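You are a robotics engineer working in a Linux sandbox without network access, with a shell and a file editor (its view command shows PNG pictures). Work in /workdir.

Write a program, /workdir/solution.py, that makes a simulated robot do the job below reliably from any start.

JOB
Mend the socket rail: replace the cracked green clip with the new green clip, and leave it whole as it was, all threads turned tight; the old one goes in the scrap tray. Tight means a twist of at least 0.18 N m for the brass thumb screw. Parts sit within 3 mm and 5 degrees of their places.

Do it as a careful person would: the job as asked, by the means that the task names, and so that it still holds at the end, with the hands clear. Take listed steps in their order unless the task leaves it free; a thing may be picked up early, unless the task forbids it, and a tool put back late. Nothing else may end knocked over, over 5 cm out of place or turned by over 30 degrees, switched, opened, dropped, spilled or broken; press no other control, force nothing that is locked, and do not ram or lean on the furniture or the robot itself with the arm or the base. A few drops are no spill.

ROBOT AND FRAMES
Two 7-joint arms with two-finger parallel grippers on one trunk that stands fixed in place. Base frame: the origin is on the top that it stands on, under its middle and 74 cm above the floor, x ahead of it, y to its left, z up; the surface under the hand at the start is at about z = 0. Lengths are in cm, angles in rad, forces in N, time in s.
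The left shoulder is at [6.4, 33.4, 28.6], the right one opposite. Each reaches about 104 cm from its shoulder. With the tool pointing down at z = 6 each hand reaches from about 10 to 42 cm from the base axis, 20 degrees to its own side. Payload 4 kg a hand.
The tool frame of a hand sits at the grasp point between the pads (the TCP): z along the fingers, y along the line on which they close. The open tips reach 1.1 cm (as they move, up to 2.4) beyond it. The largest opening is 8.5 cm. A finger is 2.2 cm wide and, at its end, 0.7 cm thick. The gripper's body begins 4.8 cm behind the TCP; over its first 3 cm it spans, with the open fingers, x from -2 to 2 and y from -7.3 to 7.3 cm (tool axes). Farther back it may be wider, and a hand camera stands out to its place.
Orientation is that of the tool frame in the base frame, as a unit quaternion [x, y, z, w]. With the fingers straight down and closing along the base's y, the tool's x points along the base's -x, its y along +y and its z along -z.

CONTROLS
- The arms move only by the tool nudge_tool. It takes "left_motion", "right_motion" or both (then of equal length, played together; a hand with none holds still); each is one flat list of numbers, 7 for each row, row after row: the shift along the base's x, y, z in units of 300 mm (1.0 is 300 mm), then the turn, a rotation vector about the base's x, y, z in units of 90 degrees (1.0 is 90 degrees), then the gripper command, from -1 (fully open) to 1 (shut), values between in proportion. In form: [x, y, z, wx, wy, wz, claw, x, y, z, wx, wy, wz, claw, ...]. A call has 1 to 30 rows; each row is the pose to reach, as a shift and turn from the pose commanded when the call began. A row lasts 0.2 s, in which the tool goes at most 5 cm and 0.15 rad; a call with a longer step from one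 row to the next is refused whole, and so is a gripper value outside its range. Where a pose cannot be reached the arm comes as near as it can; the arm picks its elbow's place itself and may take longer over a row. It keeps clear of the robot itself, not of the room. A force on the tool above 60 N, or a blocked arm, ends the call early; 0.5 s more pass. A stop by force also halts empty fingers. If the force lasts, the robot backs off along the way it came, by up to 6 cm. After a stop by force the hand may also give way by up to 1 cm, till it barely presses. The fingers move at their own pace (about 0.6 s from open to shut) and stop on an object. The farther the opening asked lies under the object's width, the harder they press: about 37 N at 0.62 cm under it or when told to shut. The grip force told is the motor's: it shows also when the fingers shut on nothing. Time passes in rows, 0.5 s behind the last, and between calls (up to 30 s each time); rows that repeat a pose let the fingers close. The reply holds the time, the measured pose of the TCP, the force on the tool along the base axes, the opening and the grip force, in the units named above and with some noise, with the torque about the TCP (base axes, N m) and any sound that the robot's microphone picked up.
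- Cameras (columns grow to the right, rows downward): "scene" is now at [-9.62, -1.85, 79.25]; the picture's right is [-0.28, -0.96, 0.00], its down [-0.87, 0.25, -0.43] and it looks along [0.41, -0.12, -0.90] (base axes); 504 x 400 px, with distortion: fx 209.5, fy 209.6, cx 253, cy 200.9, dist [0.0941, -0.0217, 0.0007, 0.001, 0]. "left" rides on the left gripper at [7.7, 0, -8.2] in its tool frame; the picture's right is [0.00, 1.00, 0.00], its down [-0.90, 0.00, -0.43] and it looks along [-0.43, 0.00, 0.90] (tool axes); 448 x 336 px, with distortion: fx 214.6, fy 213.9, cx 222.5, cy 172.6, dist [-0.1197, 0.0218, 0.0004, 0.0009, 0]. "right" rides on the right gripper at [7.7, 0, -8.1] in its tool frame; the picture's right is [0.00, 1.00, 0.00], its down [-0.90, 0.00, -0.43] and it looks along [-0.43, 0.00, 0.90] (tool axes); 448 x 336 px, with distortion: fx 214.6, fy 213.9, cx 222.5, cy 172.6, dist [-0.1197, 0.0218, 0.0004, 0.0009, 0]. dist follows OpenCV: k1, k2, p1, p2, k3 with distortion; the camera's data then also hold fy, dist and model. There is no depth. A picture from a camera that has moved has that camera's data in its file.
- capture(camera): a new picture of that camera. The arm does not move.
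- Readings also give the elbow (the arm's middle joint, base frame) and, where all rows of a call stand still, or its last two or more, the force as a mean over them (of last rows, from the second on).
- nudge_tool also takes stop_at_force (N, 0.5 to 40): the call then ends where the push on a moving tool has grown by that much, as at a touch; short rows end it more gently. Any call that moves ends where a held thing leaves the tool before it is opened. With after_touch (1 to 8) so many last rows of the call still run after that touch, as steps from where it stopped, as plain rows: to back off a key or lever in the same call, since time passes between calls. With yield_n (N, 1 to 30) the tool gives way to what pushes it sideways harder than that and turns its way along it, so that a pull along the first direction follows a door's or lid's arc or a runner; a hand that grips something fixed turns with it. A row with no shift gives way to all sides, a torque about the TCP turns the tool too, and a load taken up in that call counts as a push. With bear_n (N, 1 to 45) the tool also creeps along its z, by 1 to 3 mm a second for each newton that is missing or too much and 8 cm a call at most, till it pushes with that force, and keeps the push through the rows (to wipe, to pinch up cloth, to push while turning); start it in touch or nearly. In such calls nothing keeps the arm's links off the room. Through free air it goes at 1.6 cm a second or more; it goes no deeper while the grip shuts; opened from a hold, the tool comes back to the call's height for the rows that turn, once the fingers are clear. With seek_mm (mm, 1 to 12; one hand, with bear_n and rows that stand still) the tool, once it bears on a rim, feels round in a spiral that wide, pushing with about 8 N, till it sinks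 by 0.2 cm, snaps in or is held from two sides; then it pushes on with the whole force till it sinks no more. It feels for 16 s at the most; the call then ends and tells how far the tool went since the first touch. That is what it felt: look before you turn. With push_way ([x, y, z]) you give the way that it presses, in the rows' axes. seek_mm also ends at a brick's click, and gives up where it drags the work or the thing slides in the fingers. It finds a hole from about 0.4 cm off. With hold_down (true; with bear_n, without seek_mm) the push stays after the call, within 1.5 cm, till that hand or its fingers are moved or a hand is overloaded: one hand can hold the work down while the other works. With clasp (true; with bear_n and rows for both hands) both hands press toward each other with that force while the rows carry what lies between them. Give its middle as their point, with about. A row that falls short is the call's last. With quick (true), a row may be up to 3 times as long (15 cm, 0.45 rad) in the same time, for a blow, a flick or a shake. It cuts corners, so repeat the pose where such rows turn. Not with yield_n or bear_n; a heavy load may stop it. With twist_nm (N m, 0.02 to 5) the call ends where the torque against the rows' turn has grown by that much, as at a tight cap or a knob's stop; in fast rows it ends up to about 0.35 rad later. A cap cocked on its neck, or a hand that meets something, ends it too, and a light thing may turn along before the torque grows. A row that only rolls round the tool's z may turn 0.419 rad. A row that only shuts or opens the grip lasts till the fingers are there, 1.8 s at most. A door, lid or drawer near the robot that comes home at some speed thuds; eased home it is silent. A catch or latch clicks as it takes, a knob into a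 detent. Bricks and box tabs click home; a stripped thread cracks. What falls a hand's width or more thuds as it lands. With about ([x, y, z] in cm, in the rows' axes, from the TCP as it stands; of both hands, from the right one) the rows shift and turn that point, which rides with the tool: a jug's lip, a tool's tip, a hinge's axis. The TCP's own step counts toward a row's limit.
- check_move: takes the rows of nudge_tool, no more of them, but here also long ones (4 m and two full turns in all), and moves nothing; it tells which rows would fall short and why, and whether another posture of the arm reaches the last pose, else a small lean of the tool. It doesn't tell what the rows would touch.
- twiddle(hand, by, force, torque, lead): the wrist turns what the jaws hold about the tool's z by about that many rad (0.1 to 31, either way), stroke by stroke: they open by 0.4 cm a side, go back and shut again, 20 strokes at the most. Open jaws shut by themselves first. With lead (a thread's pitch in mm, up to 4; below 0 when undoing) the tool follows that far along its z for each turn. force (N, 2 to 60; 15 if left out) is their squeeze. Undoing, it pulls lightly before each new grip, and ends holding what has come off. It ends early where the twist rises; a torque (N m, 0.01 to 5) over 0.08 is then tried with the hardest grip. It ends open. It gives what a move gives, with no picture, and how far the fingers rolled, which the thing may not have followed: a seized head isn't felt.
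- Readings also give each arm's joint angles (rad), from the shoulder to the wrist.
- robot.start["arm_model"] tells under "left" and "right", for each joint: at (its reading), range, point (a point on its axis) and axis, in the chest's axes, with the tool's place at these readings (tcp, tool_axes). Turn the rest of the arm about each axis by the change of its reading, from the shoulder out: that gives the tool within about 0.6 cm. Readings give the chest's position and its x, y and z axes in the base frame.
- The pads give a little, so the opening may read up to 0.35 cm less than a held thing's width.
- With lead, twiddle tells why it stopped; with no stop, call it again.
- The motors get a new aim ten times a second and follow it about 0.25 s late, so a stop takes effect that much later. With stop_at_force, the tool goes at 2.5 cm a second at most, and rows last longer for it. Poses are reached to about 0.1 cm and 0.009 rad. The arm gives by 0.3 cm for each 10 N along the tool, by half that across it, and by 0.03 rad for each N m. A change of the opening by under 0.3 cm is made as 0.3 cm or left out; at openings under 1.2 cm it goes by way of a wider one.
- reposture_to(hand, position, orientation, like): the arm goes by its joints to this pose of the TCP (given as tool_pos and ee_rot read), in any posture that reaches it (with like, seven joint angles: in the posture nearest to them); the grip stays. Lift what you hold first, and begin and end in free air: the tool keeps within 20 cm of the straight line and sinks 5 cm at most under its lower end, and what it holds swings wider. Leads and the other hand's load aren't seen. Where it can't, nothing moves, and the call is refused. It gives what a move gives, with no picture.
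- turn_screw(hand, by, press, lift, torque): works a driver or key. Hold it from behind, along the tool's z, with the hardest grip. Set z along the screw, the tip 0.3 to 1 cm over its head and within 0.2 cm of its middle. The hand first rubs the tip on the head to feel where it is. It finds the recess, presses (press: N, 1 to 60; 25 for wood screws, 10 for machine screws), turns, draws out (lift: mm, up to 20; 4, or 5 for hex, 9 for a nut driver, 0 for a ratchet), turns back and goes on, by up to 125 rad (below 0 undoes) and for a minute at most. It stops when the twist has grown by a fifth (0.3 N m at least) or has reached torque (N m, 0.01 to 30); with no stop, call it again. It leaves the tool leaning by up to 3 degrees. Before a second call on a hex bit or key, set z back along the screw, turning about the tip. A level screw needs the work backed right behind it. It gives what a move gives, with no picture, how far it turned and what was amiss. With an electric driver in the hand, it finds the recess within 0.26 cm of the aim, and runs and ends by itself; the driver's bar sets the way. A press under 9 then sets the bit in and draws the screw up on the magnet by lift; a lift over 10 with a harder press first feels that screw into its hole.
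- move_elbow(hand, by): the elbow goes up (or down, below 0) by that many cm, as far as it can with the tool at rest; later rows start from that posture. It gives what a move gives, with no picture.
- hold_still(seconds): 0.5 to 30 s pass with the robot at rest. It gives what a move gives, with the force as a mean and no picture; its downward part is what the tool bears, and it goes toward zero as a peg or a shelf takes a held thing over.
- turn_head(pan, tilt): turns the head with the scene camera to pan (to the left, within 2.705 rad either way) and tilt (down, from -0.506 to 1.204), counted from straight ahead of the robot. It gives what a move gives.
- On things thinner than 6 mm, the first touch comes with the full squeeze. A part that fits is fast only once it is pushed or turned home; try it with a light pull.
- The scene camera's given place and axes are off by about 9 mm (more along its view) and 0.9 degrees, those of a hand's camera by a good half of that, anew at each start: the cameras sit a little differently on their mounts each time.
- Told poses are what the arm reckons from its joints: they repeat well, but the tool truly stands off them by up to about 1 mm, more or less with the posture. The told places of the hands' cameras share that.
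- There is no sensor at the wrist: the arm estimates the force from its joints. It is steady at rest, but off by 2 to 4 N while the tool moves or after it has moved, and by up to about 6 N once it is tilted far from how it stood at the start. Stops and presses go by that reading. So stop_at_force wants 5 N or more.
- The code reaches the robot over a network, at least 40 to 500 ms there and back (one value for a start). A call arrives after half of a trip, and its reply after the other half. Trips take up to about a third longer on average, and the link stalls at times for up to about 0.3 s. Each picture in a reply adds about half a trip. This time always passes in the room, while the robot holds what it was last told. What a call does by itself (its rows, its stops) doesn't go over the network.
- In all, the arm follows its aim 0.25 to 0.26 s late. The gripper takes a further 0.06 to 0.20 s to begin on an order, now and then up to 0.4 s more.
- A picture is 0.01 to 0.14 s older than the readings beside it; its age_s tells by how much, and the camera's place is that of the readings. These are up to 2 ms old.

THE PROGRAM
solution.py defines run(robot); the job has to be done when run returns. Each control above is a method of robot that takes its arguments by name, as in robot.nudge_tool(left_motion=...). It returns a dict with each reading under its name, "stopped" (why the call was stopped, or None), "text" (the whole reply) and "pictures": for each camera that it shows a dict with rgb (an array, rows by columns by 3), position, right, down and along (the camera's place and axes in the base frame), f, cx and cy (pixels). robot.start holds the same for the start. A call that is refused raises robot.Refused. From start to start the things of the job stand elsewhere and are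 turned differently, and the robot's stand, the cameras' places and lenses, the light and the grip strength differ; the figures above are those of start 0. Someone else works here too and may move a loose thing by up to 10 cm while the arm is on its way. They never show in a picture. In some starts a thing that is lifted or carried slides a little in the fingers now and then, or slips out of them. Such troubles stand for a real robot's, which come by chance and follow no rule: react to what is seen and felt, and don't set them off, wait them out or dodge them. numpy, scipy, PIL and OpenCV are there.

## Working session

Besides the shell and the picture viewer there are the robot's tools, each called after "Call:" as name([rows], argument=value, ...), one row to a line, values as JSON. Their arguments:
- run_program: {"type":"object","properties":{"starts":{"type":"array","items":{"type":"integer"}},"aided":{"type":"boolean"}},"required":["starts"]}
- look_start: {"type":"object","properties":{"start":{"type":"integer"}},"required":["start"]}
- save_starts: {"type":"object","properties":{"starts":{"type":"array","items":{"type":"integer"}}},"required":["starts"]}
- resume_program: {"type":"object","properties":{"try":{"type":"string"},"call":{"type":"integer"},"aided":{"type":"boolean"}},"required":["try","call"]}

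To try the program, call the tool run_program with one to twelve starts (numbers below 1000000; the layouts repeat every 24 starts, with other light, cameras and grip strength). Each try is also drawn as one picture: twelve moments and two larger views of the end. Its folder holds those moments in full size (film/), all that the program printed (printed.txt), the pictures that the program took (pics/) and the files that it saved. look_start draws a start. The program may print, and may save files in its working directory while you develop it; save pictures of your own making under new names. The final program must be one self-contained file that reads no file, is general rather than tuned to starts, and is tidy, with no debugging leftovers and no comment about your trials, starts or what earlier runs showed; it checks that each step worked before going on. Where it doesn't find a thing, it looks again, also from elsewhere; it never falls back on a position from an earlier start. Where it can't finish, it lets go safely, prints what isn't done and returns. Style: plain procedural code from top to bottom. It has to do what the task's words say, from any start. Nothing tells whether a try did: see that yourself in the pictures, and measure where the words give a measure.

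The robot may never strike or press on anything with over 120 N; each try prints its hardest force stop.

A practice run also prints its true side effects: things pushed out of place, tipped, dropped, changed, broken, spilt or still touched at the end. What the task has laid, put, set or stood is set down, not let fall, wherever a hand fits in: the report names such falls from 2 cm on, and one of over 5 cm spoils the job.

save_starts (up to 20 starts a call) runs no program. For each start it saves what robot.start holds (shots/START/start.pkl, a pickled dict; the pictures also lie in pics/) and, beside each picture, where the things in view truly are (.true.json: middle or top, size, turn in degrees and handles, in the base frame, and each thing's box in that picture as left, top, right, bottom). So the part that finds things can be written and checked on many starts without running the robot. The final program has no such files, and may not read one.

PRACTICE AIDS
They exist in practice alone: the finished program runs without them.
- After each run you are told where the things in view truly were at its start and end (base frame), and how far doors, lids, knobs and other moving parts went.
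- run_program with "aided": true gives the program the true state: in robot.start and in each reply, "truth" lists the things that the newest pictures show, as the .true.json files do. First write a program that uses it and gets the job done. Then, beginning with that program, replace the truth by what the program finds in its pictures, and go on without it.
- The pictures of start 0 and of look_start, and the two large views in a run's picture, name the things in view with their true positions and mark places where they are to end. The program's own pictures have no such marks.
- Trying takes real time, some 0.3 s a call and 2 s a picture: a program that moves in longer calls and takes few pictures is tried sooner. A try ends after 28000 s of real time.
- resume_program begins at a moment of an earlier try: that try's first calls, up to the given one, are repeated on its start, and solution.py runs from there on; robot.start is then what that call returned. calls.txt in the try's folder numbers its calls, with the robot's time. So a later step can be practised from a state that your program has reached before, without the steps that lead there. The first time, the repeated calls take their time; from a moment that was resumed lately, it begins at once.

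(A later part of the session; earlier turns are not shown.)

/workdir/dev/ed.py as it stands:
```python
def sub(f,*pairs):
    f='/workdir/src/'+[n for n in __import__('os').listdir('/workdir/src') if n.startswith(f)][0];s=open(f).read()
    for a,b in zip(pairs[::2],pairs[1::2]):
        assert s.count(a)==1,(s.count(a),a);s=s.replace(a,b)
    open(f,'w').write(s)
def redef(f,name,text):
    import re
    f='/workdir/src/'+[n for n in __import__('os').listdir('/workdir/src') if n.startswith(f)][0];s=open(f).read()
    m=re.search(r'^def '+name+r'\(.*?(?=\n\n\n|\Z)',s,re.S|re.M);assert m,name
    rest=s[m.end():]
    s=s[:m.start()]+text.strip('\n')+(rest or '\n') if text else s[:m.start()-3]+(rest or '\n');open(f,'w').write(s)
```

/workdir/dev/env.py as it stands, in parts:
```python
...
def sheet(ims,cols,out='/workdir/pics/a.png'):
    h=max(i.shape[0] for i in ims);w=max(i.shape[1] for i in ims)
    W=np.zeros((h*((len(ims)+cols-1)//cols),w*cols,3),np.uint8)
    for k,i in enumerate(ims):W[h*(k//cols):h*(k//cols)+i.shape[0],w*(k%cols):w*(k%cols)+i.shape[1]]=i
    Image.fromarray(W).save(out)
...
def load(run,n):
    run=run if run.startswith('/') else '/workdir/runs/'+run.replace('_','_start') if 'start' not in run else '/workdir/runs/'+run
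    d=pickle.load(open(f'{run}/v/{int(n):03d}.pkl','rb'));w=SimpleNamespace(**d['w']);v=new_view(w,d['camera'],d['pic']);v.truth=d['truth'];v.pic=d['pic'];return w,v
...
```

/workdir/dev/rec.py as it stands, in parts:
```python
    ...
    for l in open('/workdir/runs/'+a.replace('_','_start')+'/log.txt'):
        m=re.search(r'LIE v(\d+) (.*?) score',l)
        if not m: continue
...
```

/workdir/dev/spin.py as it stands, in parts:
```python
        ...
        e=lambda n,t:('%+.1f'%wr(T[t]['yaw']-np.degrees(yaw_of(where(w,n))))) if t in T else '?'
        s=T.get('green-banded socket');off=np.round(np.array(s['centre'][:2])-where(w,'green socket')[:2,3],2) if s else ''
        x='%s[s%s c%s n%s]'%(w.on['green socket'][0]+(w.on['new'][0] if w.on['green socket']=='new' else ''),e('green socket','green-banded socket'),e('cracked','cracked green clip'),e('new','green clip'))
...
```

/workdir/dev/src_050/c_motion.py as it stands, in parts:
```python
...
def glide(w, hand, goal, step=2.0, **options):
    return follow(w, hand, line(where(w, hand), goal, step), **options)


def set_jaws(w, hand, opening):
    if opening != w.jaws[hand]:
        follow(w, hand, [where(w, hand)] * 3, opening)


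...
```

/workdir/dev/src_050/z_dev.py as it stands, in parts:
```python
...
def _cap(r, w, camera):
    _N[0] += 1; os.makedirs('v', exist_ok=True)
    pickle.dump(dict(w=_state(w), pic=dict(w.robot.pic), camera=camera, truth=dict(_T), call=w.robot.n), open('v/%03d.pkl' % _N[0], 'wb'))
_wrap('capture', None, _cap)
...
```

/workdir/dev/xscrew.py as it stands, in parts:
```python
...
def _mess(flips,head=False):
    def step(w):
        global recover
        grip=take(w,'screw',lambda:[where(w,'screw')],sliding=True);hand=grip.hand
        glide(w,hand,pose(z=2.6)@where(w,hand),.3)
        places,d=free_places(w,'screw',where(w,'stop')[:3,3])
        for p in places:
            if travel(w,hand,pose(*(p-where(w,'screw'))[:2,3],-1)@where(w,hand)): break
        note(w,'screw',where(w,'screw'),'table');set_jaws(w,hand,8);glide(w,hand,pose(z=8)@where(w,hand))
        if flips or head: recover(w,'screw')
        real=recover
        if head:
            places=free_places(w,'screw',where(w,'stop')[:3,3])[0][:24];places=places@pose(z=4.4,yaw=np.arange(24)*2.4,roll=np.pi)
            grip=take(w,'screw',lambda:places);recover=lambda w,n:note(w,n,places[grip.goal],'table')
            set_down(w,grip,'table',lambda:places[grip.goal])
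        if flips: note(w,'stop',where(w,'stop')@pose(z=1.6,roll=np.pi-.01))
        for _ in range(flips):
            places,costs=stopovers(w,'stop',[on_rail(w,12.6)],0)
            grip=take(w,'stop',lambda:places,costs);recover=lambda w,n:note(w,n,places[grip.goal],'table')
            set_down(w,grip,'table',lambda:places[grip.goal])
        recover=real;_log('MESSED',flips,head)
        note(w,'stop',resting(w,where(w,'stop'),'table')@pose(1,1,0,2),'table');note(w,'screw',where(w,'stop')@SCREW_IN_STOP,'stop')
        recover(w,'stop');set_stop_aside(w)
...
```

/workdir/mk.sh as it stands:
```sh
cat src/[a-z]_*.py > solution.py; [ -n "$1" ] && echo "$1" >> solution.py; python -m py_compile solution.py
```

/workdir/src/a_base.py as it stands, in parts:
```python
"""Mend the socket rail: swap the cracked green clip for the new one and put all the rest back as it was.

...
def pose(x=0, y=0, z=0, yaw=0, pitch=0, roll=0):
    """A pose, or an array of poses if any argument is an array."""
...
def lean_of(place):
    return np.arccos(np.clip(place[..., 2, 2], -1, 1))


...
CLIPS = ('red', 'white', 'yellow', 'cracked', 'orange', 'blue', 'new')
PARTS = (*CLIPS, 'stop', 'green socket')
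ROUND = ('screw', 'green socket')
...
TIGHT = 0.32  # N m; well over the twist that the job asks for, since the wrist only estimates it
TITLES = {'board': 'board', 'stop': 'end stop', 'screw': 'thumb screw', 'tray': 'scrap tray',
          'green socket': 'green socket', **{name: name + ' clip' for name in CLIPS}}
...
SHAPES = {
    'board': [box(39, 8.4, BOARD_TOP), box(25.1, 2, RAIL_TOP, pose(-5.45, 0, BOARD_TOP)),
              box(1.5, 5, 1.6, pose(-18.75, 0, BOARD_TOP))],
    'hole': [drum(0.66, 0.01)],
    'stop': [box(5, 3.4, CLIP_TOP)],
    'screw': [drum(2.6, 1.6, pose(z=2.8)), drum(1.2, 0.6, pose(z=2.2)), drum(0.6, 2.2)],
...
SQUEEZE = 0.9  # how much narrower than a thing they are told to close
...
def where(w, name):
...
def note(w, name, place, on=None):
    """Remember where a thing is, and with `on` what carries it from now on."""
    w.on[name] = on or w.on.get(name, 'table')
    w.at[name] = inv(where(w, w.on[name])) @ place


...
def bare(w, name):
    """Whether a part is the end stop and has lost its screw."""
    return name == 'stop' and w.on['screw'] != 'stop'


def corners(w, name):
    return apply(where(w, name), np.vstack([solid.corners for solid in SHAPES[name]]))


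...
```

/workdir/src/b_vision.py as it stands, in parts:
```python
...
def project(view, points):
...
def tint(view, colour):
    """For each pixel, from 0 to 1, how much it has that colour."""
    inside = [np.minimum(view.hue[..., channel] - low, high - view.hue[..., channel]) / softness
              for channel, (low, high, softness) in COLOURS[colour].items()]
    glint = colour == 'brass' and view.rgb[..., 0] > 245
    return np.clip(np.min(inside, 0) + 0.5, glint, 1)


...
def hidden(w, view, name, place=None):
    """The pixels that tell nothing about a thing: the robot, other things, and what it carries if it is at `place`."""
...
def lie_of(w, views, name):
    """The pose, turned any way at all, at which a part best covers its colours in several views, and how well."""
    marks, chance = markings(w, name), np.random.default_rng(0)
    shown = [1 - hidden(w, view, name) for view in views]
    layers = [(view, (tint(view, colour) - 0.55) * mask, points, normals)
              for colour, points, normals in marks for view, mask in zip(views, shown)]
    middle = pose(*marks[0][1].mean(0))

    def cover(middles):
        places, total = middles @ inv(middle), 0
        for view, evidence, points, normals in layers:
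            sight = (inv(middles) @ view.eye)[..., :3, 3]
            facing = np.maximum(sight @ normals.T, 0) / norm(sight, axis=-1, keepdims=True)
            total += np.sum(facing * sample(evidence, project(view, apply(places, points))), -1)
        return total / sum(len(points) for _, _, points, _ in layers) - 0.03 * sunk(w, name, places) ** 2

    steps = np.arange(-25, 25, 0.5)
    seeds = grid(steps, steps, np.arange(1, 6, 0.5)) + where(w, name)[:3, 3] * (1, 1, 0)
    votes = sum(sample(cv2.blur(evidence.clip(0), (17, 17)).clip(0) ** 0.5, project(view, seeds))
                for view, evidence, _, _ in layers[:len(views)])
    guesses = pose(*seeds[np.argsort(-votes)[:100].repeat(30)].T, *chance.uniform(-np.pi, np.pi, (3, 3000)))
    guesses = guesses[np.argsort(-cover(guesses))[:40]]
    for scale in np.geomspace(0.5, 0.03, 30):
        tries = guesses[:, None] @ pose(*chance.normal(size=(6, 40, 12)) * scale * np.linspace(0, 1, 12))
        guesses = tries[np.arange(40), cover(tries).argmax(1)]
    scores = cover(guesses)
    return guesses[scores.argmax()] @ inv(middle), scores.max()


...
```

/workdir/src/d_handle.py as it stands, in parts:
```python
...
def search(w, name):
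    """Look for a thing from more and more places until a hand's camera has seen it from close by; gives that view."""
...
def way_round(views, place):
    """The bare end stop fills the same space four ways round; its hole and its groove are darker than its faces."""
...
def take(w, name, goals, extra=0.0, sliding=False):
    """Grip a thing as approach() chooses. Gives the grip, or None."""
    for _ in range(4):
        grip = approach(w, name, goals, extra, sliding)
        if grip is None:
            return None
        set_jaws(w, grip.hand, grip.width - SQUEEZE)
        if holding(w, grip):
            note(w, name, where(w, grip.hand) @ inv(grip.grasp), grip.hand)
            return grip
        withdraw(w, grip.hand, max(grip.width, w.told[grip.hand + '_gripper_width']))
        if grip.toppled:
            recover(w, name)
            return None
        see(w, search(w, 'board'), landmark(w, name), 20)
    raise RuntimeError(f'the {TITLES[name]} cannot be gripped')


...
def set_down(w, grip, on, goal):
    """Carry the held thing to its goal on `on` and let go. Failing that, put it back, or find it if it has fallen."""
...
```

View /workdir/pics/a.png

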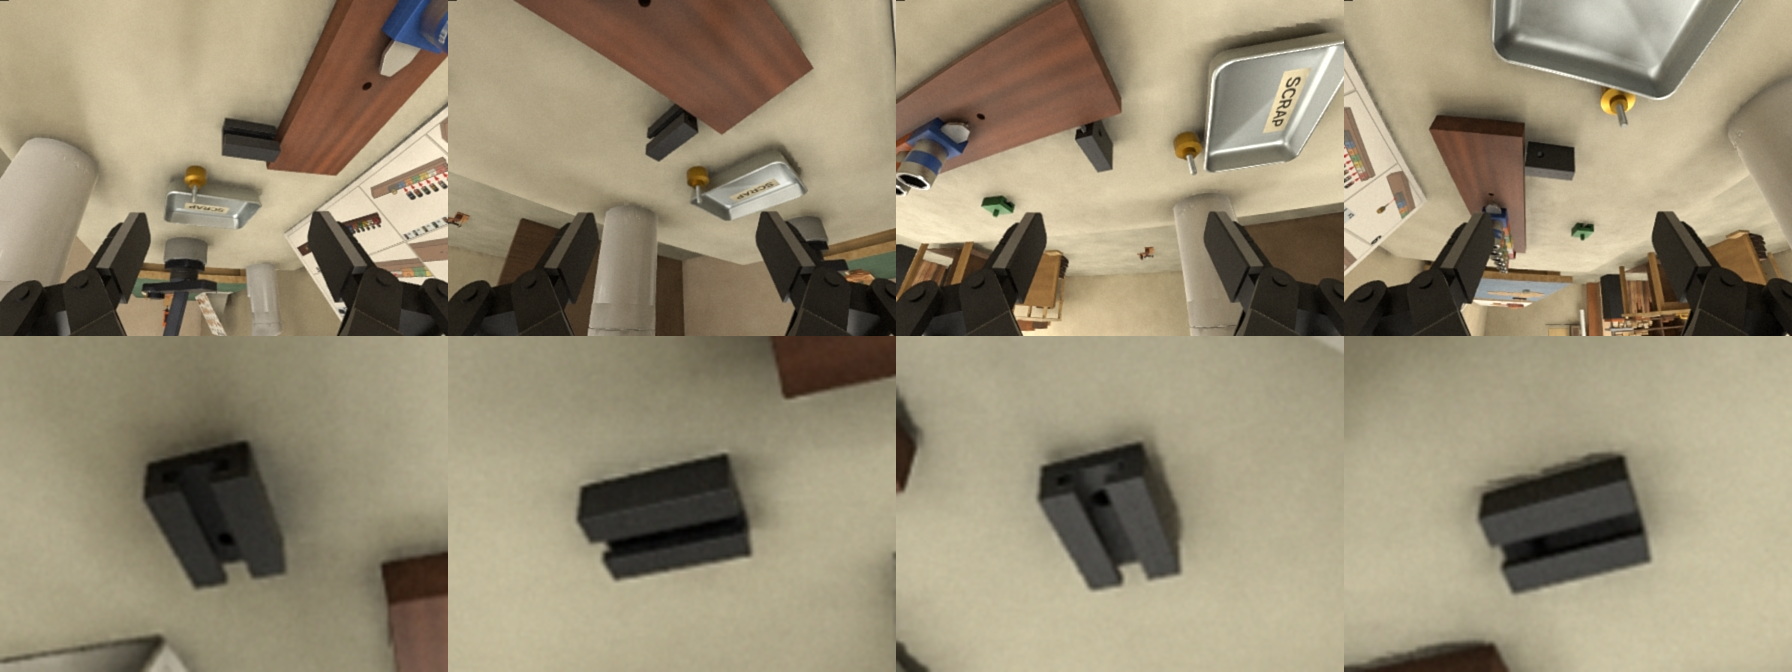

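```bash
cd /workdir && grep -E '#(76[5-9]|77[0-4]) ' runs/052_start5/log.txt | cut -c1-170; cat > dev/sc2.py <<'E'
exec(open('/workdir/dev/env.py').read())
ims=[]
for run,n in (('052_5',77),('052_5',118),('052_9',20),('052_2',70)):
    row=[]
    for k in range(n-3,n+1):
        w,v=load(run,k);t=v.truth.get('brass thumb screw')
        if t: m=np.array(t['centre'])
        c=project(v,m);M=np.array([[3,0,100-3*c[0]],[0,3,100-3*c[1]]])
        f=lambda im:cv2.warpAffine(im.astype(np.uint8),M,(200,200),flags=cv2.INTER_CUBIC)
        ims+=[f((v.rgb/255)**.8*255),f(np.dstack([tint(v,'brass'),tint(v,'steel'),tint(v,'grey')])*255*(1-.6*hidden(w,v,'screw'))[...,None])]
sheet(ims,8)
E
python dev/sc2.py
```

```text
1591.8    #765 move_ l travel/raise_elbow [32.53, -0.72, 6.75] f [-0.4, 1.4, 0.8] w 2.55 32.2 sw7 q7 -2.56  
1594.5    #766 nudge l bring_over/travel [32.71, -5.82, 7.02] f [-0.6, 1.9, 0.9] w 2.55 31.9 sw42 q7 -3.08  
1595.4    #767 move_ l travel/raise_elbow [32.71, -5.82, 7.02] f [-0.4, 1.8, 1.0] w 2.55 31.6 sw42 q7 -3.08  !! ['left hand out of reach, approached as far as the arm can
1596.7    #770 nudge l lower/settle [32.82, -5.9, 7.1] f [-0.2, 1.7, 0.6] w 2.55 31.6 sw45 q7 -3.07  
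1599.7    #771 nudge l set_down/lower [32.76, -5.8, 4.37] f [1.8, 3.0, 0.7] w 2.55 31.6 sw39 q7 -2.75  
1601.2    #772 nudge l withdraw/set_jaws [32.76, -5.8, 4.37] f [1.8, 3.0, 1.1] w 3.92 0.0 sw39 q7 -2.75  
1602.8    #773 nudge l release/withdraw [33.54, -1.81, 8.78] f [0.0, 1.9, -0.5] w 3.92 0.0 sw49 q7 -2.62  
1604.8    #774 nudge l visit/travel [32.55, -1.19, 12.53] f [0.4, 1.8, 1.8] w 3.92 0.0 sw30 q7 -2.72  
```

View /workdir/pics/a.png

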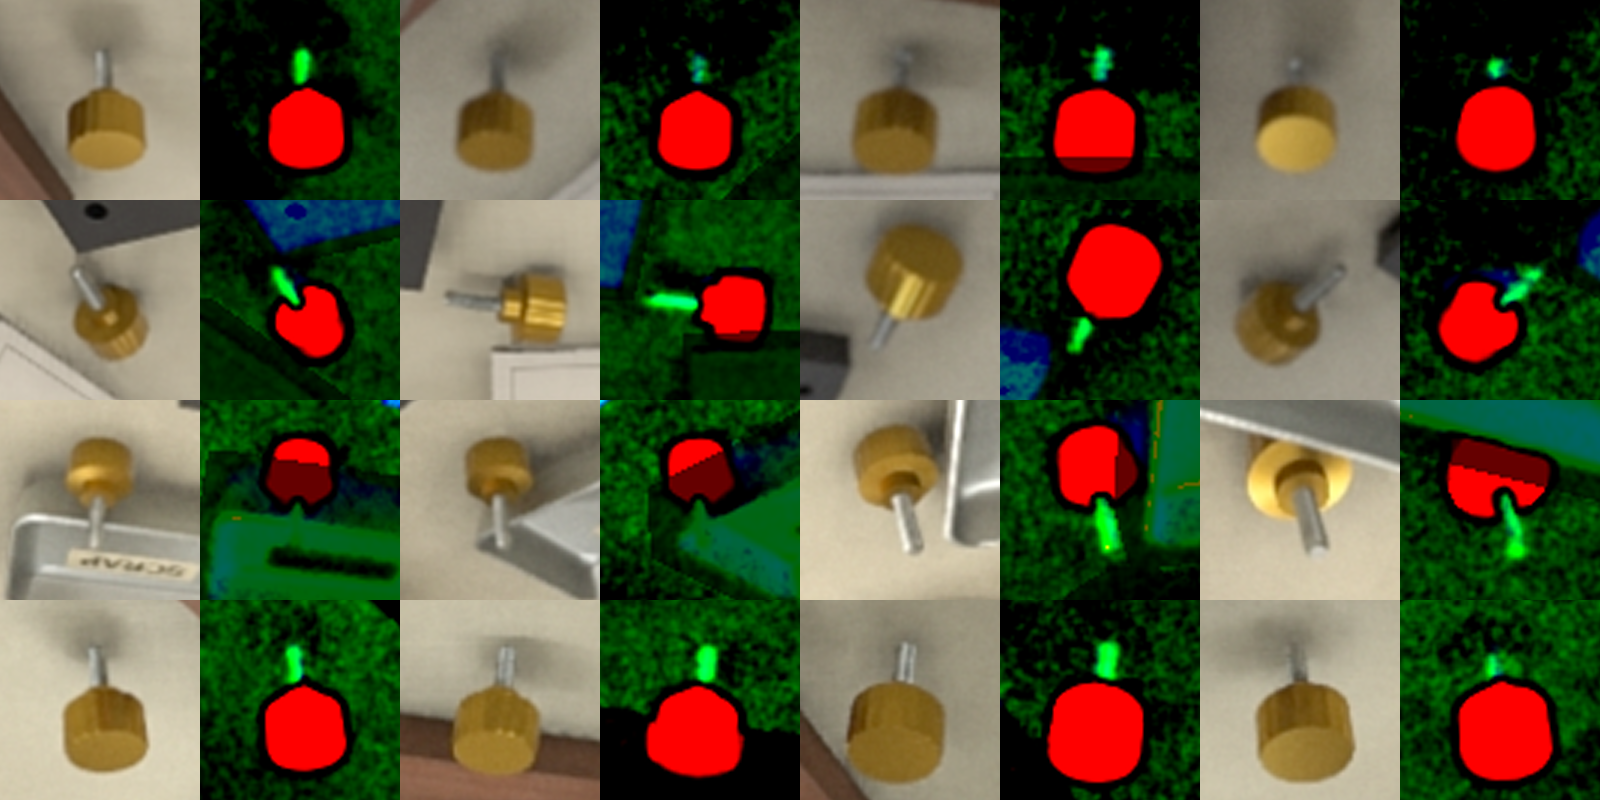

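```bash
cd /workdir && python - <<'E'
exec(open('dev/ed.py').read())
sub('b',
'''    """The pose, turned any way at all, at which a part best covers its colours in several views, and how well."""''',
'''    """The pose, turned any way at all, at which a part best covers its colours, and how well its first one shows."""''',
"""    def cover(middles):
        places, total = middles @ inv(middle), 0
        for view, evidence, points, normals in layers:
""",
"""    def cover(middles, count=len(layers)):
        places, total = middles @ inv(middle), 0
        for view, evidence, points, normals in layers[:count]:
""",
"""    guesses = pose(*seeds[np.argsort(-votes)[:100].repeat(30)].T, *chance.uniform(-np.pi, np.pi, (3, 3000)))
""",
"""    quarters = chance.uniform(-2, 2, (3, 3000))
    quarters[1:, ::2] = quarters[1:, ::2].round()  # every other guess lies square on the table
    guesses = pose(*seeds[np.argsort(-votes)[:100].repeat(30)].T, *quarters * np.pi / 2)
""",
"""    scores = cover(guesses)
    return guesses[scores.argmax()] @ inv(middle), scores.max()
""",
"""    best = guesses[cover(guesses).argmax()]
    return best @ inv(middle), cover(best, len(views))
""")
E
cat > dev/lie2.py <<'E'
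# replay lie_of on all logged view sets, one line each
exec(open('/workdir/dev/env.py').read())
import re,os
from multiprocessing import Pool
exec(os.environ.get('X',''))
TN={'cracked': 'cracked green clip', 'new': 'green clip', 'stop': 'end stop','green socket':'green-banded socket','screw':'brass thumb screw'}
def one(j):
    run,n,name=j
    wv=[load(run,k) for k in range(n-3,n+1)];w=wv[-1][0];views=[v for _,v in wv];note(w,name,where(w,name),'table')
    P,s=lie_of(w,views,name);t=[v.truth[TN[name]] for v in views if TN[name] in v.truth]
    if bare(w,name): P=way_round(views,P)
    m=P[:3,3]+P[:3,2]*max(x.corners[:,2].max() for x in SHAPES[name])/2
    return '%s:%d%s s%.3f '%(run,n,'b'*bare(w,name),s)+('e%.1f l%.0f/%d'%(norm(m-t[-1]['centre']),np.degrees(lean_of(P)),t[-1]['tilt']) if t else '?')
jobs=[('052_9',20,'screw'),('052_9',24,'screw')]
for f in sorted(glob.glob('/workdir/runs/*/log.txt')):
    for l in open(f):
        m=re.search(r'LIE v(\d+) (.*?) score',l)
        if m and os.path.exists(f[:-7]+'v/%03d.pkl'%int(m[1])): jobs.append((f.split('/')[-2].replace('start',''),int(m[1]),m[2]))
for name in sys.argv[1:]:
    with Pool(2) as p: print(name,' | '.join(p.map(one,[j for j in jobs if j[2]==name])))
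E
export OMP_NUM_THREADS=1 OPENBLAS_NUM_THREADS=1; time python dev/lie2.py screw stop
```

```text
screw 052_9:20 s0.028 e0.1 l176/180 | 052_9:24 s0.027 e0.1 l176/180 | 052_2:28 s0.059 e0.1 l2/0 | 052_2:52 s0.076 e0.1 l3/0 | 052_2:66 s0.024 e2.3 l109/0 | 052_2:70 s0.075 e0.1 l2/0 | 052_2:128 s0.061 e0.1 l1/0 | 052_5:29 s0.060 e0.2 l6/0 | 052_5:33 s0.063 e0.2 l4/0 | 052_5:59 s0.064 e0.2 l1/0 | 052_5:73 s0.038 e1.0 l42/0 | 052_5:77 s0.063 e0.2 l2/0 | 052_5:111 s0.048 e0.1 l92/90 | 052_5:118 s0.046 e0.2 l92/90 | 052_5:125 s0.046 e0.1 l92/90 | 052_5:144 s0.061 e0.2 l1/0
stop 037_119:6 s0.018 e0.1 l12/5 | 037_119:12 s0.023 e0.1 l93/90 | 038_119:6 s0.013 e0.2 l96/90 | 038_119:10 s0.017 e0.2 l92/90 | 038_119:17 s0.022 e0.0 l2/0 | 040_500:19 s0.017 e0.5 l101/90 | 040_500:26 s0.031 e0.3 l18/14 | 040_500:33 s0.006 e0.5 l13/10 | 047_115:81 s0.015 e0.3 l6/0 | 052_2:24 s0.065 e0.2 l180/0 | 052_2:32b s0.097 e0.2 l0/0 | 052_2:62 s0.066 e0.2 l0/180 | 052_2:74b s0.090 e0.2 l180/180 | 052_2:83b s0.090 e0.2 l180/180 | 052_2:90b s0.074 e0.2 l90/90 | 052_2:97b s0.093 e0.2 l0/0 | 052_2:111 s0.043 e0.1 l0/0 | 052_2:117 s0.035 e0.2 l5/1 | 052_5:25 s0.065 e0.1 l2/0 | 052_5:37b s0.096 e0.1 l1/0 | 052_5:69 s0.065 e0.1 l2/180 | 052_5:81b s0.088 e0.1 l179/180 | 052_5:88b s0.089 e0.1 l90/90 | 052_5:97b s0.085 e0.1 l89/90 | 052_5:104b s0.094 e0.1 l2/0 | 052_9:20 s0.045 e0.3 l90/90 | 052_9:24 s0.046 e0.2 l90/90 | 052_9:28 s0.046 e0.3 l90/90 | 052_9:32 s0.046 e0.3 l90/90
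real	1m32.787s
user	2m40.980s
sys	0m7.447s
```

```bash
cd /workdir && python - <<'E'
exec(open('dev/ed.py').read())
sub('b',
'''    """The pose, turned any way at all, at which a part best covers its colours, and how well its first one shows."""''',
'''    """The pose, turned any way at all, at which a part best covers its colours, and how well it or its body shows."""''',
"return best @ inv(middle), cover(best, len(views))","return best @ inv(middle), max(cover(best), cover(best, len(views)))")
sub('d',
"""        set_jaws(w, grip.hand, grip.width - SQUEEZE)
        if holding""",
"""        squeeze = 0.53 if name == w.on['screw'] else SQUEEZE  # the jaws stay wider than the knob of a loose screw
        set_jaws(w, grip.hand, grip.width - squeeze)
        if holding""")
s=open('dev/xscrew.py').read()
s=s.replace("        note(w,'screw',where(w,'screw'),'table');","        glide(w,hand,where(w,hand)@pose(pitch=-.3))\n        note(w,'screw',where(w,'screw'),'table');")
s=s.replace("            set_down(w,grip,'table',lambda:places[grip.goal])\n        if flips","            grip and set_down(w,grip,'table',lambda:places[grip.goal])\n        if flips")
open('dev/xscrew.py','w').write(s)
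E
export OMP_NUM_THREADS=1 OPENBLAS_NUM_THREADS=1; time python dev/lie2.py new cracked 'green socket'; bash mk.sh "$(cat dev/xscrew.py)
STEPS[3:]=[_mess(0),_mess(0,True)]"
```

```text
new 031_368:6 s0.036 e0.4 l8/0 | 032_368:4 s0.054 e0.3 l99/108 | 032_368:15 s0.106 e0.1 l3/0 | 032_368:26 s0.060 e0.1 l90/90 | 033_368:4 s0.093 e0.1 l139/140 | 033_368:15 s0.086 e0.1 l88/90 | 033_368:26 s0.080 e0.1 l2/0 | 034_368:4 s0.089 e0.2 l138/140 | 034_368:15 s0.085 e0.1 l89/90 | 034_368:26 s0.108 e0.1 l3/0 | 035_368:4 s0.090 e0.1 l138/140 | 035_368:15 s0.084 e0.1 l89/90 | 035_368:26 s0.105 e0.1 l1/0
cracked 036_119:24 s0.036 e0.4 l146/140 | 036_119:30 s0.046 e0.2 l142/140
green socket 032_368:8 s0.063 e0.3 l84/96 | 032_368:19 s0.082 e0.2 l96/90 | 032_368:30 s0.076 e0.2 l85/90 | 033_368:8 s0.072 e0.2 l85/90 | 033_368:19 s0.077 e0.2 l93/90 | 033_368:30 s0.076 e0.2 l94/90 | 033_368:41 s0.078 e0.1 l92/90 | 033_368:45 s0.074 e0.1 l91/90 | 033_368:52 s0.020 e0.4 l175/0 | 033_368:56 s0.036 e0.0 l7/0 | 033_368:60 s0.035 e0.1 l2/0 | 033_368:64 s0.029 e0.1 l5/0 | 034_368:8 s0.069 e0.1 l90/90 | 034_368:19 s0.067 e0.1 l87/90 | 034_368:30 s0.075 e0.2 l85/90 | 034_368:42 s0.073 e0.2 l94/90 | 034_368:48 s0.081 e0.2 l94/90 | 034_368:54 s0.055 e0.3 l96/90 | 035_368:8 s0.069 e0.1 l86/90 | 035_368:19 s0.063 e0.2 l84/90 | 035_368:30 s0.076 e0.1 l89/90 | 035_368:42 s0.063 e0.2 l97/90 | 035_368:48 s0.097 e0.2 l95/90 | 035_368:55 s0.065 e0.0 l5/0 | 036_119:6 s0.069 e0.1 l92/90 | 036_119:13 s0.052 e0.1 l2/0 | 040_500:56 s0.059 e5.2 l90/90
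real	0m40.748s
user	1m9.943s
sys	0m3.844s
```

Call:
run_program(starts=[9,1,14,20], aided=true)

```text
start 9: the program ran to its end; ended at 1182 s after 545 calls; force stops 0; side effects: none; picture: runs/053_start9/film.png
truly, at the start (base frame, cm): socket rail board middle [43.7, 34.0, 1.9], turned -129.0 degrees; red clip middle [53.9, 46.5, 3.6], turned -129.0 degrees; red-banded socket middle [53.9, 46.5, 5.6], turned -129.0 degrees; white clip middle [51.5, 43.5, 3.6], turned -129.0 degrees; white-banded socket middle [51.5, 43.5, 5.6], turned -129.0 degrees; yellow clip middle [49.1, 40.6, 3.6], turned -129.0 degrees; yellow-banded socket middle [49.1, 40.6, 5.6], turned -129.0 degrees; green clip middle [35.7, 48.2, 1.4], turned -137.0 degrees; green-banded socket middle [46.7, 37.6, 5.6], turned -129.0 degrees; orange clip middle [44.3, 34.7, 3.6], turned -129.0 degrees; orange-banded socket middle [44.3, 34.7, 5.6], turned -129.0 degrees; blue clip middle [41.8, 31.7, 3.6], turned -129.0 degrees; blue-banded socket middle [41.8, 31.7, 5.6], turned -129.0 degrees; end stop middle [39.0, 28.3, 3.0], turned -129.0 degrees; brass thumb screw middle [38.3, 27.4, 3.8], turned -129.0 degrees; cracked green clip middle [46.7, 37.6, 3.6], turned -129.0 degrees
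truly, at the end (base frame, cm): socket rail board middle [43.7, 33.9, 1.9], turned -129.0 degrees; red clip middle [53.9, 46.4, 3.6], turned -129.0 degrees; red-banded socket middle [53.9, 46.4, 5.6], turned -129.0 degrees; white clip middle [51.5, 43.5, 3.6], turned -129.0 degrees; white-banded socket middle [51.5, 43.5, 5.6], turned -129.0 degrees; yellow clip middle [49.0, 40.5, 3.6], turned -129.0 degrees; yellow-banded socket middle [49.1, 40.5, 5.6], turned -129.0 degrees; green clip middle [35.7, 48.2, 1.4], turned -137.0 degrees; green-banded socket middle [46.6, 37.6, 5.6], turned -129.0 degrees; orange clip middle [44.2, 34.6, 3.6], turned -129.0 degrees; orange-banded socket middle [44.2, 34.6, 5.6], turned -129.0 degrees; blue clip middle [41.8, 31.7, 3.6], turned -129.0 degrees; blue-banded socket middle [41.8, 31.7, 5.6], turned -129.0 degrees; end stop middle [25.7, 25.5, 0.8], turned -129.0 degrees; brass thumb screw middle [25.0, 24.7, 2.2], turned 40.0 degrees; cracked green clip middle [46.6, 37.6, 3.6], turned -129.0 degrees
The socket rail is mended.

start 1: the program ran to its end; ended at 607 s after 220 calls; force stops 0; side effects: none; picture: runs/053_start1/film.png
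truly, at the start (base frame, cm): socket rail board middle [33.3, -25.6, 1.9], turned -52.0 degrees; red clip middle [23.4, -12.9, 3.6], turned -52.0 degrees; red-banded socket middle [23.4, -12.9, 5.6], turned -52.0 degrees; white clip middle [25.7, -15.9, 3.6], turned -52.0 degrees; white-banded socket middle [25.7, -15.9, 5.6], turned -52.0 degrees; yellow clip middle [28.1, -18.9, 3.6], turned -52.0 degrees; yellow-banded socket middle [28.1, -18.9, 5.6], turned -52.0 degrees; green clip middle [2.4, -15.3, 1.4], turned -12.0 degrees; green-banded socket middle [30.4, -21.9, 5.6], turned -52.0 degrees; orange clip middle [32.8, -24.9, 3.6], turned -52.0 degrees; orange-banded socket middle [32.8, -24.9, 5.6], turned -52.0 degrees; blue clip middle [35.2, -27.9, 3.6], turned -52.0 degrees; blue-banded socket middle [35.2, -27.9, 5.6], turned -52.0 degrees; end stop middle [37.9, -31.4, 3.0], turned -52.0 degrees; brass thumb screw middle [38.6, -32.2, 3.8], turned -52.0 degrees; cracked green clip middle [30.4, -21.9, 3.6], turned -52.0 degrees
truly, at the end (base frame, cm): socket rail board middle [33.3, -25.6, 1.9], turned -52.0 degrees; red clip middle [23.4, -12.9, 3.6], turned -52.0 degrees; red-banded socket middle [23.4, -12.9, 5.6], turned -52.0 degrees; white clip middle [25.7, -15.9, 3.6], turned -52.0 degrees; white-banded socket middle [25.7, -15.9, 5.6], turned -52.0 degrees; yellow clip middle [28.1, -18.9, 3.6], turned -52.0 degrees; yellow-banded socket middle [28.1, -18.9, 5.6], turned -52.0 degrees; green clip middle [2.4, -15.3, 1.4], turned -12.0 degrees; green-banded socket middle [30.4, -21.9, 5.6], turned -52.0 degrees; orange clip middle [32.8, -24.9, 3.6], turned -52.0 degrees; orange-banded socket middle [32.8, -24.9, 5.6], turned -52.0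 degrees; blue clip middle [35.1, -27.9, 3.6], turned -52.0 degrees; blue-banded socket middle [35.1, -27.9, 5.6], turned -52.0 degrees; end stop middle [51.2, -34.4, 0.8], turned -52.0 degrees; brass thumb screw middle [60.3, -45.8, 2.2], turned -6.0 degrees; cracked green clip middle [30.4, -21.9, 3.6], turned -52.0 degrees
Stopped because the thumb screw cannot be brought to its place. Not done: mess 0 0; mess 0 1

start 14: the program ran to its end; ended at 2200 s after 986 calls; force stops 0; side effects: none; picture: runs/053_start14/film.png
truly, at the start (base frame, cm): socket rail board middle [26.2, 20.0, 1.9], turned -115.0 degrees; red clip middle [32.9, 34.6, 3.6], turned -115.0 degrees; red-banded socket middle [32.9, 34.6, 5.6], turned -115.0 degrees; white clip middle [31.3, 31.1, 3.6], turned -115.0 degrees; white-banded socket middle [31.3, 31.1, 5.6], turned -115.0 degrees; yellow clip middle [29.7, 27.7, 3.6], turned -115.0 degrees; yellow-banded socket middle [29.7, 27.7, 5.6], turned -115.0 degrees; green clip middle [21.2, 53.5, 1.4], turned -68.0 degrees; green-banded socket middle [28.1, 24.2, 5.6], turned -115.0 degrees; orange clip middle [26.5, 20.8, 3.6], turned -115.0 degrees; orange-banded socket middle [26.5, 20.8, 5.6], turned -115.0 degrees; blue clip middle [24.9, 17.3, 3.6], turned -115.0 degrees; blue-banded socket middle [24.9, 17.3, 5.6], turned -115.0 degrees; end stop middle [23.1, 13.3, 3.0], turned -115.0 degrees; brass thumb screw middle [22.6, 12.3, 3.8], turned -115.0 degrees; cracked green clip middle [28.1, 24.2, 3.6], turned -115.0 degrees
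truly, at the end (base frame, cm): socket rail board middle [26.0, 20.1, 1.9], turned -115.0 degrees; red clip middle [32.9, 34.6, 3.6], turned -115.0 degrees; red-banded socket middle [32.9, 34.6, 5.6], turned -115.0 degrees; white clip middle [31.3, 31.2, 3.6], turned -115.0 degrees; white-banded socket middle [31.3, 31.2, 5.6], turned -115.0 degrees; yellow clip middle [29.6, 27.7, 3.6], turned -115.0 degrees; yellow-banded socket middle [29.6, 27.7, 5.6], turned -115.0 degrees; green clip middle [21.2, 53.5, 1.4], turned -68.0 degrees; green-banded socket middle [28.0, 24.3, 5.6], turned -115.0 degrees; orange clip middle [26.4, 20.9, 3.6], turned -115.0 degrees; orange-banded socket middle [26.4, 20.9, 5.6], turned -115.0 degrees; blue clip middle [24.8, 17.4, 3.6], turned -115.0 degrees; blue-banded socket middle [24.8, 17.4, 5.6], turned -115.0 degrees; end stop middle [26.2, 0.1, 0.8], turned -115.0 degrees; brass thumb screw middle [25.7, -0.9, 2.2], turned 86.0 degrees; cracked green clip middle [28.0, 24.3, 3.6], turned -115.0 degrees
The socket rail is mended.

start 20: the program ran to its end; ended at 1076 s after 492 calls; force stops 0; side effects: none; picture: runs/053_start20/film.png
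truly, at the start (base frame, cm): socket rail board middle [23.4, -31.9, 1.9], turned -41.0 degrees; red clip middle [11.3, -21.3, 3.6], turned -41.0 degrees; red-banded socket middle [11.3, -21.3, 5.6], turned -41.0 degrees; white clip middle [14.1, -23.8, 3.6], turned -41.0 degrees; white-banded socket middle [14.1, -23.8, 5.6], turned -41.0 degrees; yellow clip middle [17.0, -26.3, 3.6], turned -41.0 degrees; yellow-banded socket middle [17.0, -26.3, 5.6], turned -41.0 degrees; green clip middle [-5.1, -23.0, 1.4], turned -24.0 degrees; green-banded socket middle [19.9, -28.8, 5.6], turned -41.0 degrees; orange clip middle [22.7, -31.3, 3.6], turned -41.0 degrees; orange-banded socket middle [22.7, -31.3, 5.6], turned -41.0 degrees; blue clip middle [25.6, -33.8, 3.6], turned -41.0 degrees; blue-banded socket middle [25.6, -33.8, 5.6], turned -41.0 degrees; end stop middle [28.9, -36.8, 3.0], turned -41.0 degrees; brass thumb screw middle [29.8, -37.5, 3.8], turned -41.0 degrees; cracked green clip middle [19.9, -28.8, 3.6], turned -41.0 degrees
truly, at the end (base frame, cm): socket rail board middle [23.3, -31.9, 1.9], turned -41.0 degrees; red clip middle [11.2, -21.3, 3.6], turned -41.0 degrees; red-banded socket middle [11.2, -21.3, 5.6], turned -41.0 degrees; white clip middle [14.1, -23.8, 3.6], turned -41.0 degrees; white-banded socket middle [14.1, -23.8, 5.6], turned -41.0 degrees; yellow clip middle [16.9, -26.3, 3.6], turned -41.0 degrees; yellow-banded socket middle [17.0, -26.3, 5.6], turned -41.0 degrees; green clip middle [-5.1, -23.0, 1.4], turned -24.0 degrees; green-banded socket middle [19.8, -28.8, 5.6], turned -41.0 degrees; orange clip middle [22.7, -31.4, 3.6], turned -41.0 degrees; orange-banded socket middle [22.7, -31.4, 5.6], turned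 -41.0 degrees; blue clip middle [25.5, -33.9, 3.6], turned -41.0 degrees; blue-banded socket middle [25.5, -33.9, 5.6], turned -41.0 degrees; end stop middle [42.6, -37.4, 0.8], turned -41.0 degrees; brass thumb screw middle [43.3, -38.2, 2.2], turned -85.0 degrees; cracked green clip middle [19.8, -28.8, 3.6], turned -41.0 degrees
solution.py:952: UserWarning: Gimbal lock detected. Setting third angle to zero since it is not possible to uniquely determine all angles.
  fingers, body = (np.minimum(*(clearance(w, hand, each, balls[part], name, True) for each in (at, at @ HOVER)))
The socket rail is mended.
```

```bash
cd /workdir; cat > dev/lg.sh <<'E'
for s in "$@"; do echo == $s; sed -n '/STEP set the end/,$p' runs/${s/_/_start}/log.txt | grep -E 'LIE|MESSED|DROPPED|approach [a-z]|NOTHELD|STOP ' | sed 's/ f \[.*STOP stopped in row//; s/(right hand): //; s/(left hand): //; s/the force on the tool.*/force/; s/ yaw -*[0-9]* TRUE/ T/; s/^ *[0-9.]* *//; s/LIE //; s/score //; s/approach //; s/nudge //' | cut -c1-95 | uniq | paste -sd'|' ; done
E
bash dev/lg.sh 053_9 053_1 053_14 053_20
```

```text
== 053_9
stop ('right', 180, 0)|screw ('right', 180, 0)|MESSED 0 False|v25 stop 0.053 [25.64, 25.3, 0.65] lean 1 T ([25.7, 25.4, 0.8], 0, -128.0)|INSTOP False|v29 screw 0.036 [28.69, 38.14, 2.1] lean 173 T ([28.6, 38.1, 2.2], 180, -157.0)|INSTOP False|v33 screw 0.059 [28.56, 38.1, 2.0] lean 179 T ([28.6, 38.1, 2.2], 180, -157.0)|v37 stop 0.075 [25.62, 25.31, 0.6] lean 0 T ([25.7, 25.4, 0.8], 0, -128.0)|stop ('right', 180, 0)|screw None|screw ('right', 0, 33)|INSTOP False|v48 screw 0.063 [26.91, 34.77, 1.18] lean 90 T ([27.0, 34.7, 1.3], 90, 14.0)|screw ('left', 0, -60)|INSTOP True|stop ('right', 180, 0)|screw ('right', 180, 0)|INSTOP False|v67 screw 0.060 [29.11, 38.41, 2.05] lean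 179 T ([29.1, 38.4, 2.2], 180, 114.0)|INSTOP False|v71 screw 0.062 [29.04, 38.37, 2.0] lean 179 T ([29.1, 38.4, 2.2], 180, 114.0)|screw ('left', 180, 25)|MESSED 0 True|v78 stop 0.051 [25.55, 25.45, 0.69] lean 1 T ([25.6, 25.5, 0.8], 0, -129.0)|INSTOP False|v82 screw 0.051 [31.41, 32.53, 2.03] lean 175 T ([31.5, 32.4, 2.2], 180, -1.0)|INSTOP False|v86 screw 0.063 [31.36, 32.44, 1.98] lean 178 T ([31.5, 32.4, 2.2], 180, -1.0)|v90 stop 0.078 [25.58, 25.46, 0.62] lean 0 T ([25.6, 25.5, 0.8], 0, -129.0)|stop ('right', 180, 0)|screw None|screw ('right', 0, 25)|#410 r set_down/lower [30.37, 39.03, 2.16] 12 force|#414 r visit/travel [30.62, 35.73, 7.78] 7 the arm was blocked (upper arm on something outside)|#415 r <genexpr>/travel [23.9, 30.34, 14.26] 7 the arm was blocked (upper arm on something outs|#416 r <genexpr>/travel [22.86, 28.98, 13.95] 3 the arm was blocked; the commanded pose is now |INSTOP False|v101 screw 0.072 [30.5, 38.76, 0.91] lean 75 T ([30.5, 38.8, 1.0], 70, -159.0)|screw ('left', 0, -51)|#449 l set_down/lower [25.62, 25.68, 6.31] 5 force|#459 l set_down/lower [25.41, 24.33, 6.31] 6 force|INSTOP False|v116 screw 0.068 [31.37, 38.67, 1.23] lean 92 T ([31.5, 38.7, 1.3], 90, -177.0)|screw ('left', 0, -60)|INSTOP True|#530 r take/[25.18, 23.18, 3.77] 13 force|stop ('right', 180, 17)
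== 053_1
stop ('right', 0, 0)|screw ('right', 0, 0)|MESSED 0 False|v24 stop 0.058 [51.3, -34.27, 0.74] lean 1 T ([51.3, -34.4, 0.8], 0, -52.0)|INSTOP False|v28 screw 0.045 [60.33, -45.76, 2.09] lean 179 T ([60.3, -45.8, 2.2], 180, -6.0)|INSTOP False|v32 screw 0.068 [65.12, -43.3, 2.59] lean 89 T ([60.3, -45.8, 2.2], 180, -6.0)|v36 stop 0.073 [51.26, -34.28, 0.7] lean 180 T ([51.3, -34.4, 0.8], 0, -52.0)|stop ('right', 0, 0)|screw ('right', -180, 61)|NOTHELD screw 1.73|INSTOP False|v45 screw 0.052 [60.23, -45.76, 2.14] lean 178 T ([60.3, -45.8, 2.2], 180, -6.0)|INSTOP False|v49 screw 0.061 [60.21, -45.78, 2.14] lean 179 T ([60.3, -45.8, 2.2], 180, -6.0)|screw None
== 053_14
stop ('left', 0, 0)|screw ('left', 0, 0)|MESSED 0 False|v25 stop 0.058 [26.25, 0.25, 0.65] lean 0 T ([26.3, 0.3, 0.8], 0, -115.0)|INSTOP False|v29 screw 0.055 [31.64, -2.21, 2.05] lean 179 T ([31.7, -2.2, 2.2], 180, -137.0)|INSTOP False|v33 screw 0.063 [31.68, -2.18, 2.05] lean 179 T ([31.7, -2.2, 2.2], 180, -137.0)|v37 stop 0.099 [26.28, 0.33, 0.73] lean 2 T ([26.3, 0.3, 0.8], 0, -115.0)|stop ('right', 180, 0)|screw None|screw ('left', 0, 16)|#194 l set_down/lower [32.1, -7.24, 2.79] 8 force|#195 l set_down/lower [32.12, -7.38, 1.95] 3 it sank and bears again, or is held from two sides|#199 l set_down/lower [32.08, -7.3, 2.72] 9 force|#204 l set_down/lower [32.12, -7.33, 2.73] 10 force|INSTOP False|v53 screw 0.064 [31.74, -2.25, 2.05] lean 179 T ([31.7, -2.2, 2.2], 180, -136.0)|screw None|screw ('left', 0, 16)|#283 l set_down/lower [31.97, -7.25, 2.7] 9 force|#284 l set_down/lower [32.47, -7.03, 1.94] 3 it sank and bears again, or is held from two sides|#288 l set_down/lower [32.05, -7.33, 2.65] 9 force|#294 l set_down/lower [32.11, -7.31, 2.64] 9 force|INSTOP False|v62 screw 0.060 [32.3, -7.2, 1.31]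 lean 93 T ([32.3, -7.2, 1.3], 90, 172.0)|screw ('right', -180, 61)|INSTOP False|v73 screw 0.067 [32.3, -7.23, 1.32] lean 92 T ([32.3, -7.3, 1.3], 90, 175.0)|screw ('right', 180, 61)|INSTOP False|v86 screw 0.071 [32.21, -7.27, 1.33] lean 93 T ([32.2, -7.3, 1.3], 90, 175.0)|screw ('right', 180, 61)|INSTOP False|v97 screw 0.073 [32.06, -7.19, 1.35] lean 94 T ([32.0, -7.2, 1.3], 90, 177.0)|screw ('right', -180, 61)|INSTOP True|stop ('right', 180, 0)|screw ('right', 180, 0)|INSTOP False|v120 screw 0.058 [32.7, 0.18, 2.05] lean 178 T ([32.6, 0.1, 2.2], 180, -120.0)|INSTOP False|v124 screw 0.062 [32.65, 0.16, 2.08] lean 178 T ([32.6, 0.1, 2.2], 180, -120.0)|screw ('left', 180, 0)|MESSED 0 True|v133 stop 0.060 [27.64, 2.56, 0.68] lean 1 T ([27.5, 2.5, 0.8], 0, -115.0)|INSTOP False|v137 screw 0.062 [32.64, 0.03, 2.07] lean 178 T ([32.6, 0.0, 2.2], 180, -118.0)|INSTOP False|v141 screw 0.063 [32.68, -0.03, 2.05] lean 179 T ([32.6, 0.0, 2.2], 180, -118.0)|v145 stop 0.092 [27.58, 2.51, 0.68] lean 0 T ([27.5, 2.5, 0.8], 0, -115.0)|stop ('left', 0, 0)|screw None|screw ('right', 180, -52)|#885 r set_down/lower [29.53, -6.21, 2.54] 12 force|INSTOP False|v156 screw 0.069 [29.67, -6.58, 1.27] lean 90 T ([29.6, -6.6, 1.3], 90, 165.0)|screw ('left', 180, 43)|INSTOP True|stop ('right', 180, 0)
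== 053_20
stop ('right', 0, 0)|screw ('right', 0, 0)|MESSED 0 False|v24 stop 0.056 [31.29, -50.3, 0.74] lean 3 T ([31.4, -50.3, 0.8], 0, -41.0)|INSTOP False|v28 screw 0.042 [46.6, -40.46, 2.18] lean 174 T ([46.7, -40.6, 2.2], 180, -30.0)|INSTOP False|v32 screw 0.053 [46.61, -40.72, 1.98] lean 179 T ([46.7, -40.6, 2.2], 180, -30.0)|v36 stop 0.086 [31.26, -50.27, 0.68] lean 2 T ([31.4, -50.3, 0.8], 0, -41.0)|stop ('right', 0, 0)|screw None|screw ('right', 0, 42)|INSTOP False|v47 screw 0.062 [38.26, -26.24, 1.37] lean 92 T ([38.2, -26.2, 1.3], 90, -134.0)|screw ('right', 180, 43)|INSTOP True|stop ('right', 0, 0)|screw ('right', 0, 0)|INSTOP False|v66 screw 0.049 [48.37, -34.59, 2.18] lean 175 T ([48.3, -34.5, 2.2], 180, -64.0)|INSTOP False|v70 screw 0.053 [48.25, -34.62, 2.13] lean 178 T ([48.3, -34.5, 2.2], 180, -64.0)|screw ('right', 0, 8)|MESSED 0 True|v77 stop 0.055 [39.93, -35.42, 0.71] lean 1 T ([40.1, -35.3, 0.8], 0, -41.0)|INSTOP False|v81 screw 0.045 [44.14, -30.91, 2.09] lean 180 T ([44.2, -30.9, 2.2], 180, -176.0)|INSTOP False|v85 screw 0.052 [44.16, -30.96, 2.02] lean 178 T ([44.2, -30.9, 2.2], 180, -176.0)|v89 stop 0.084 [40.01, -35.4, 0.65] lean 0 T ([40.1, -35.3, 0.8], 0, -41.0)|stop ('right', 180, 0)|screw None|screw ('right', 0, 51)|#417 r set_down/lower [52.24, -32.91, 2.61] 11 force|INSTOP False|v100 screw 0.066 [52.31, -33.33, 1.31] lean 91 T ([52.3, -33.3, 1.3], 90, -154.0)|screw ('right', -180, 43)|INSTOP True|stop ('right', 0, 0)
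```

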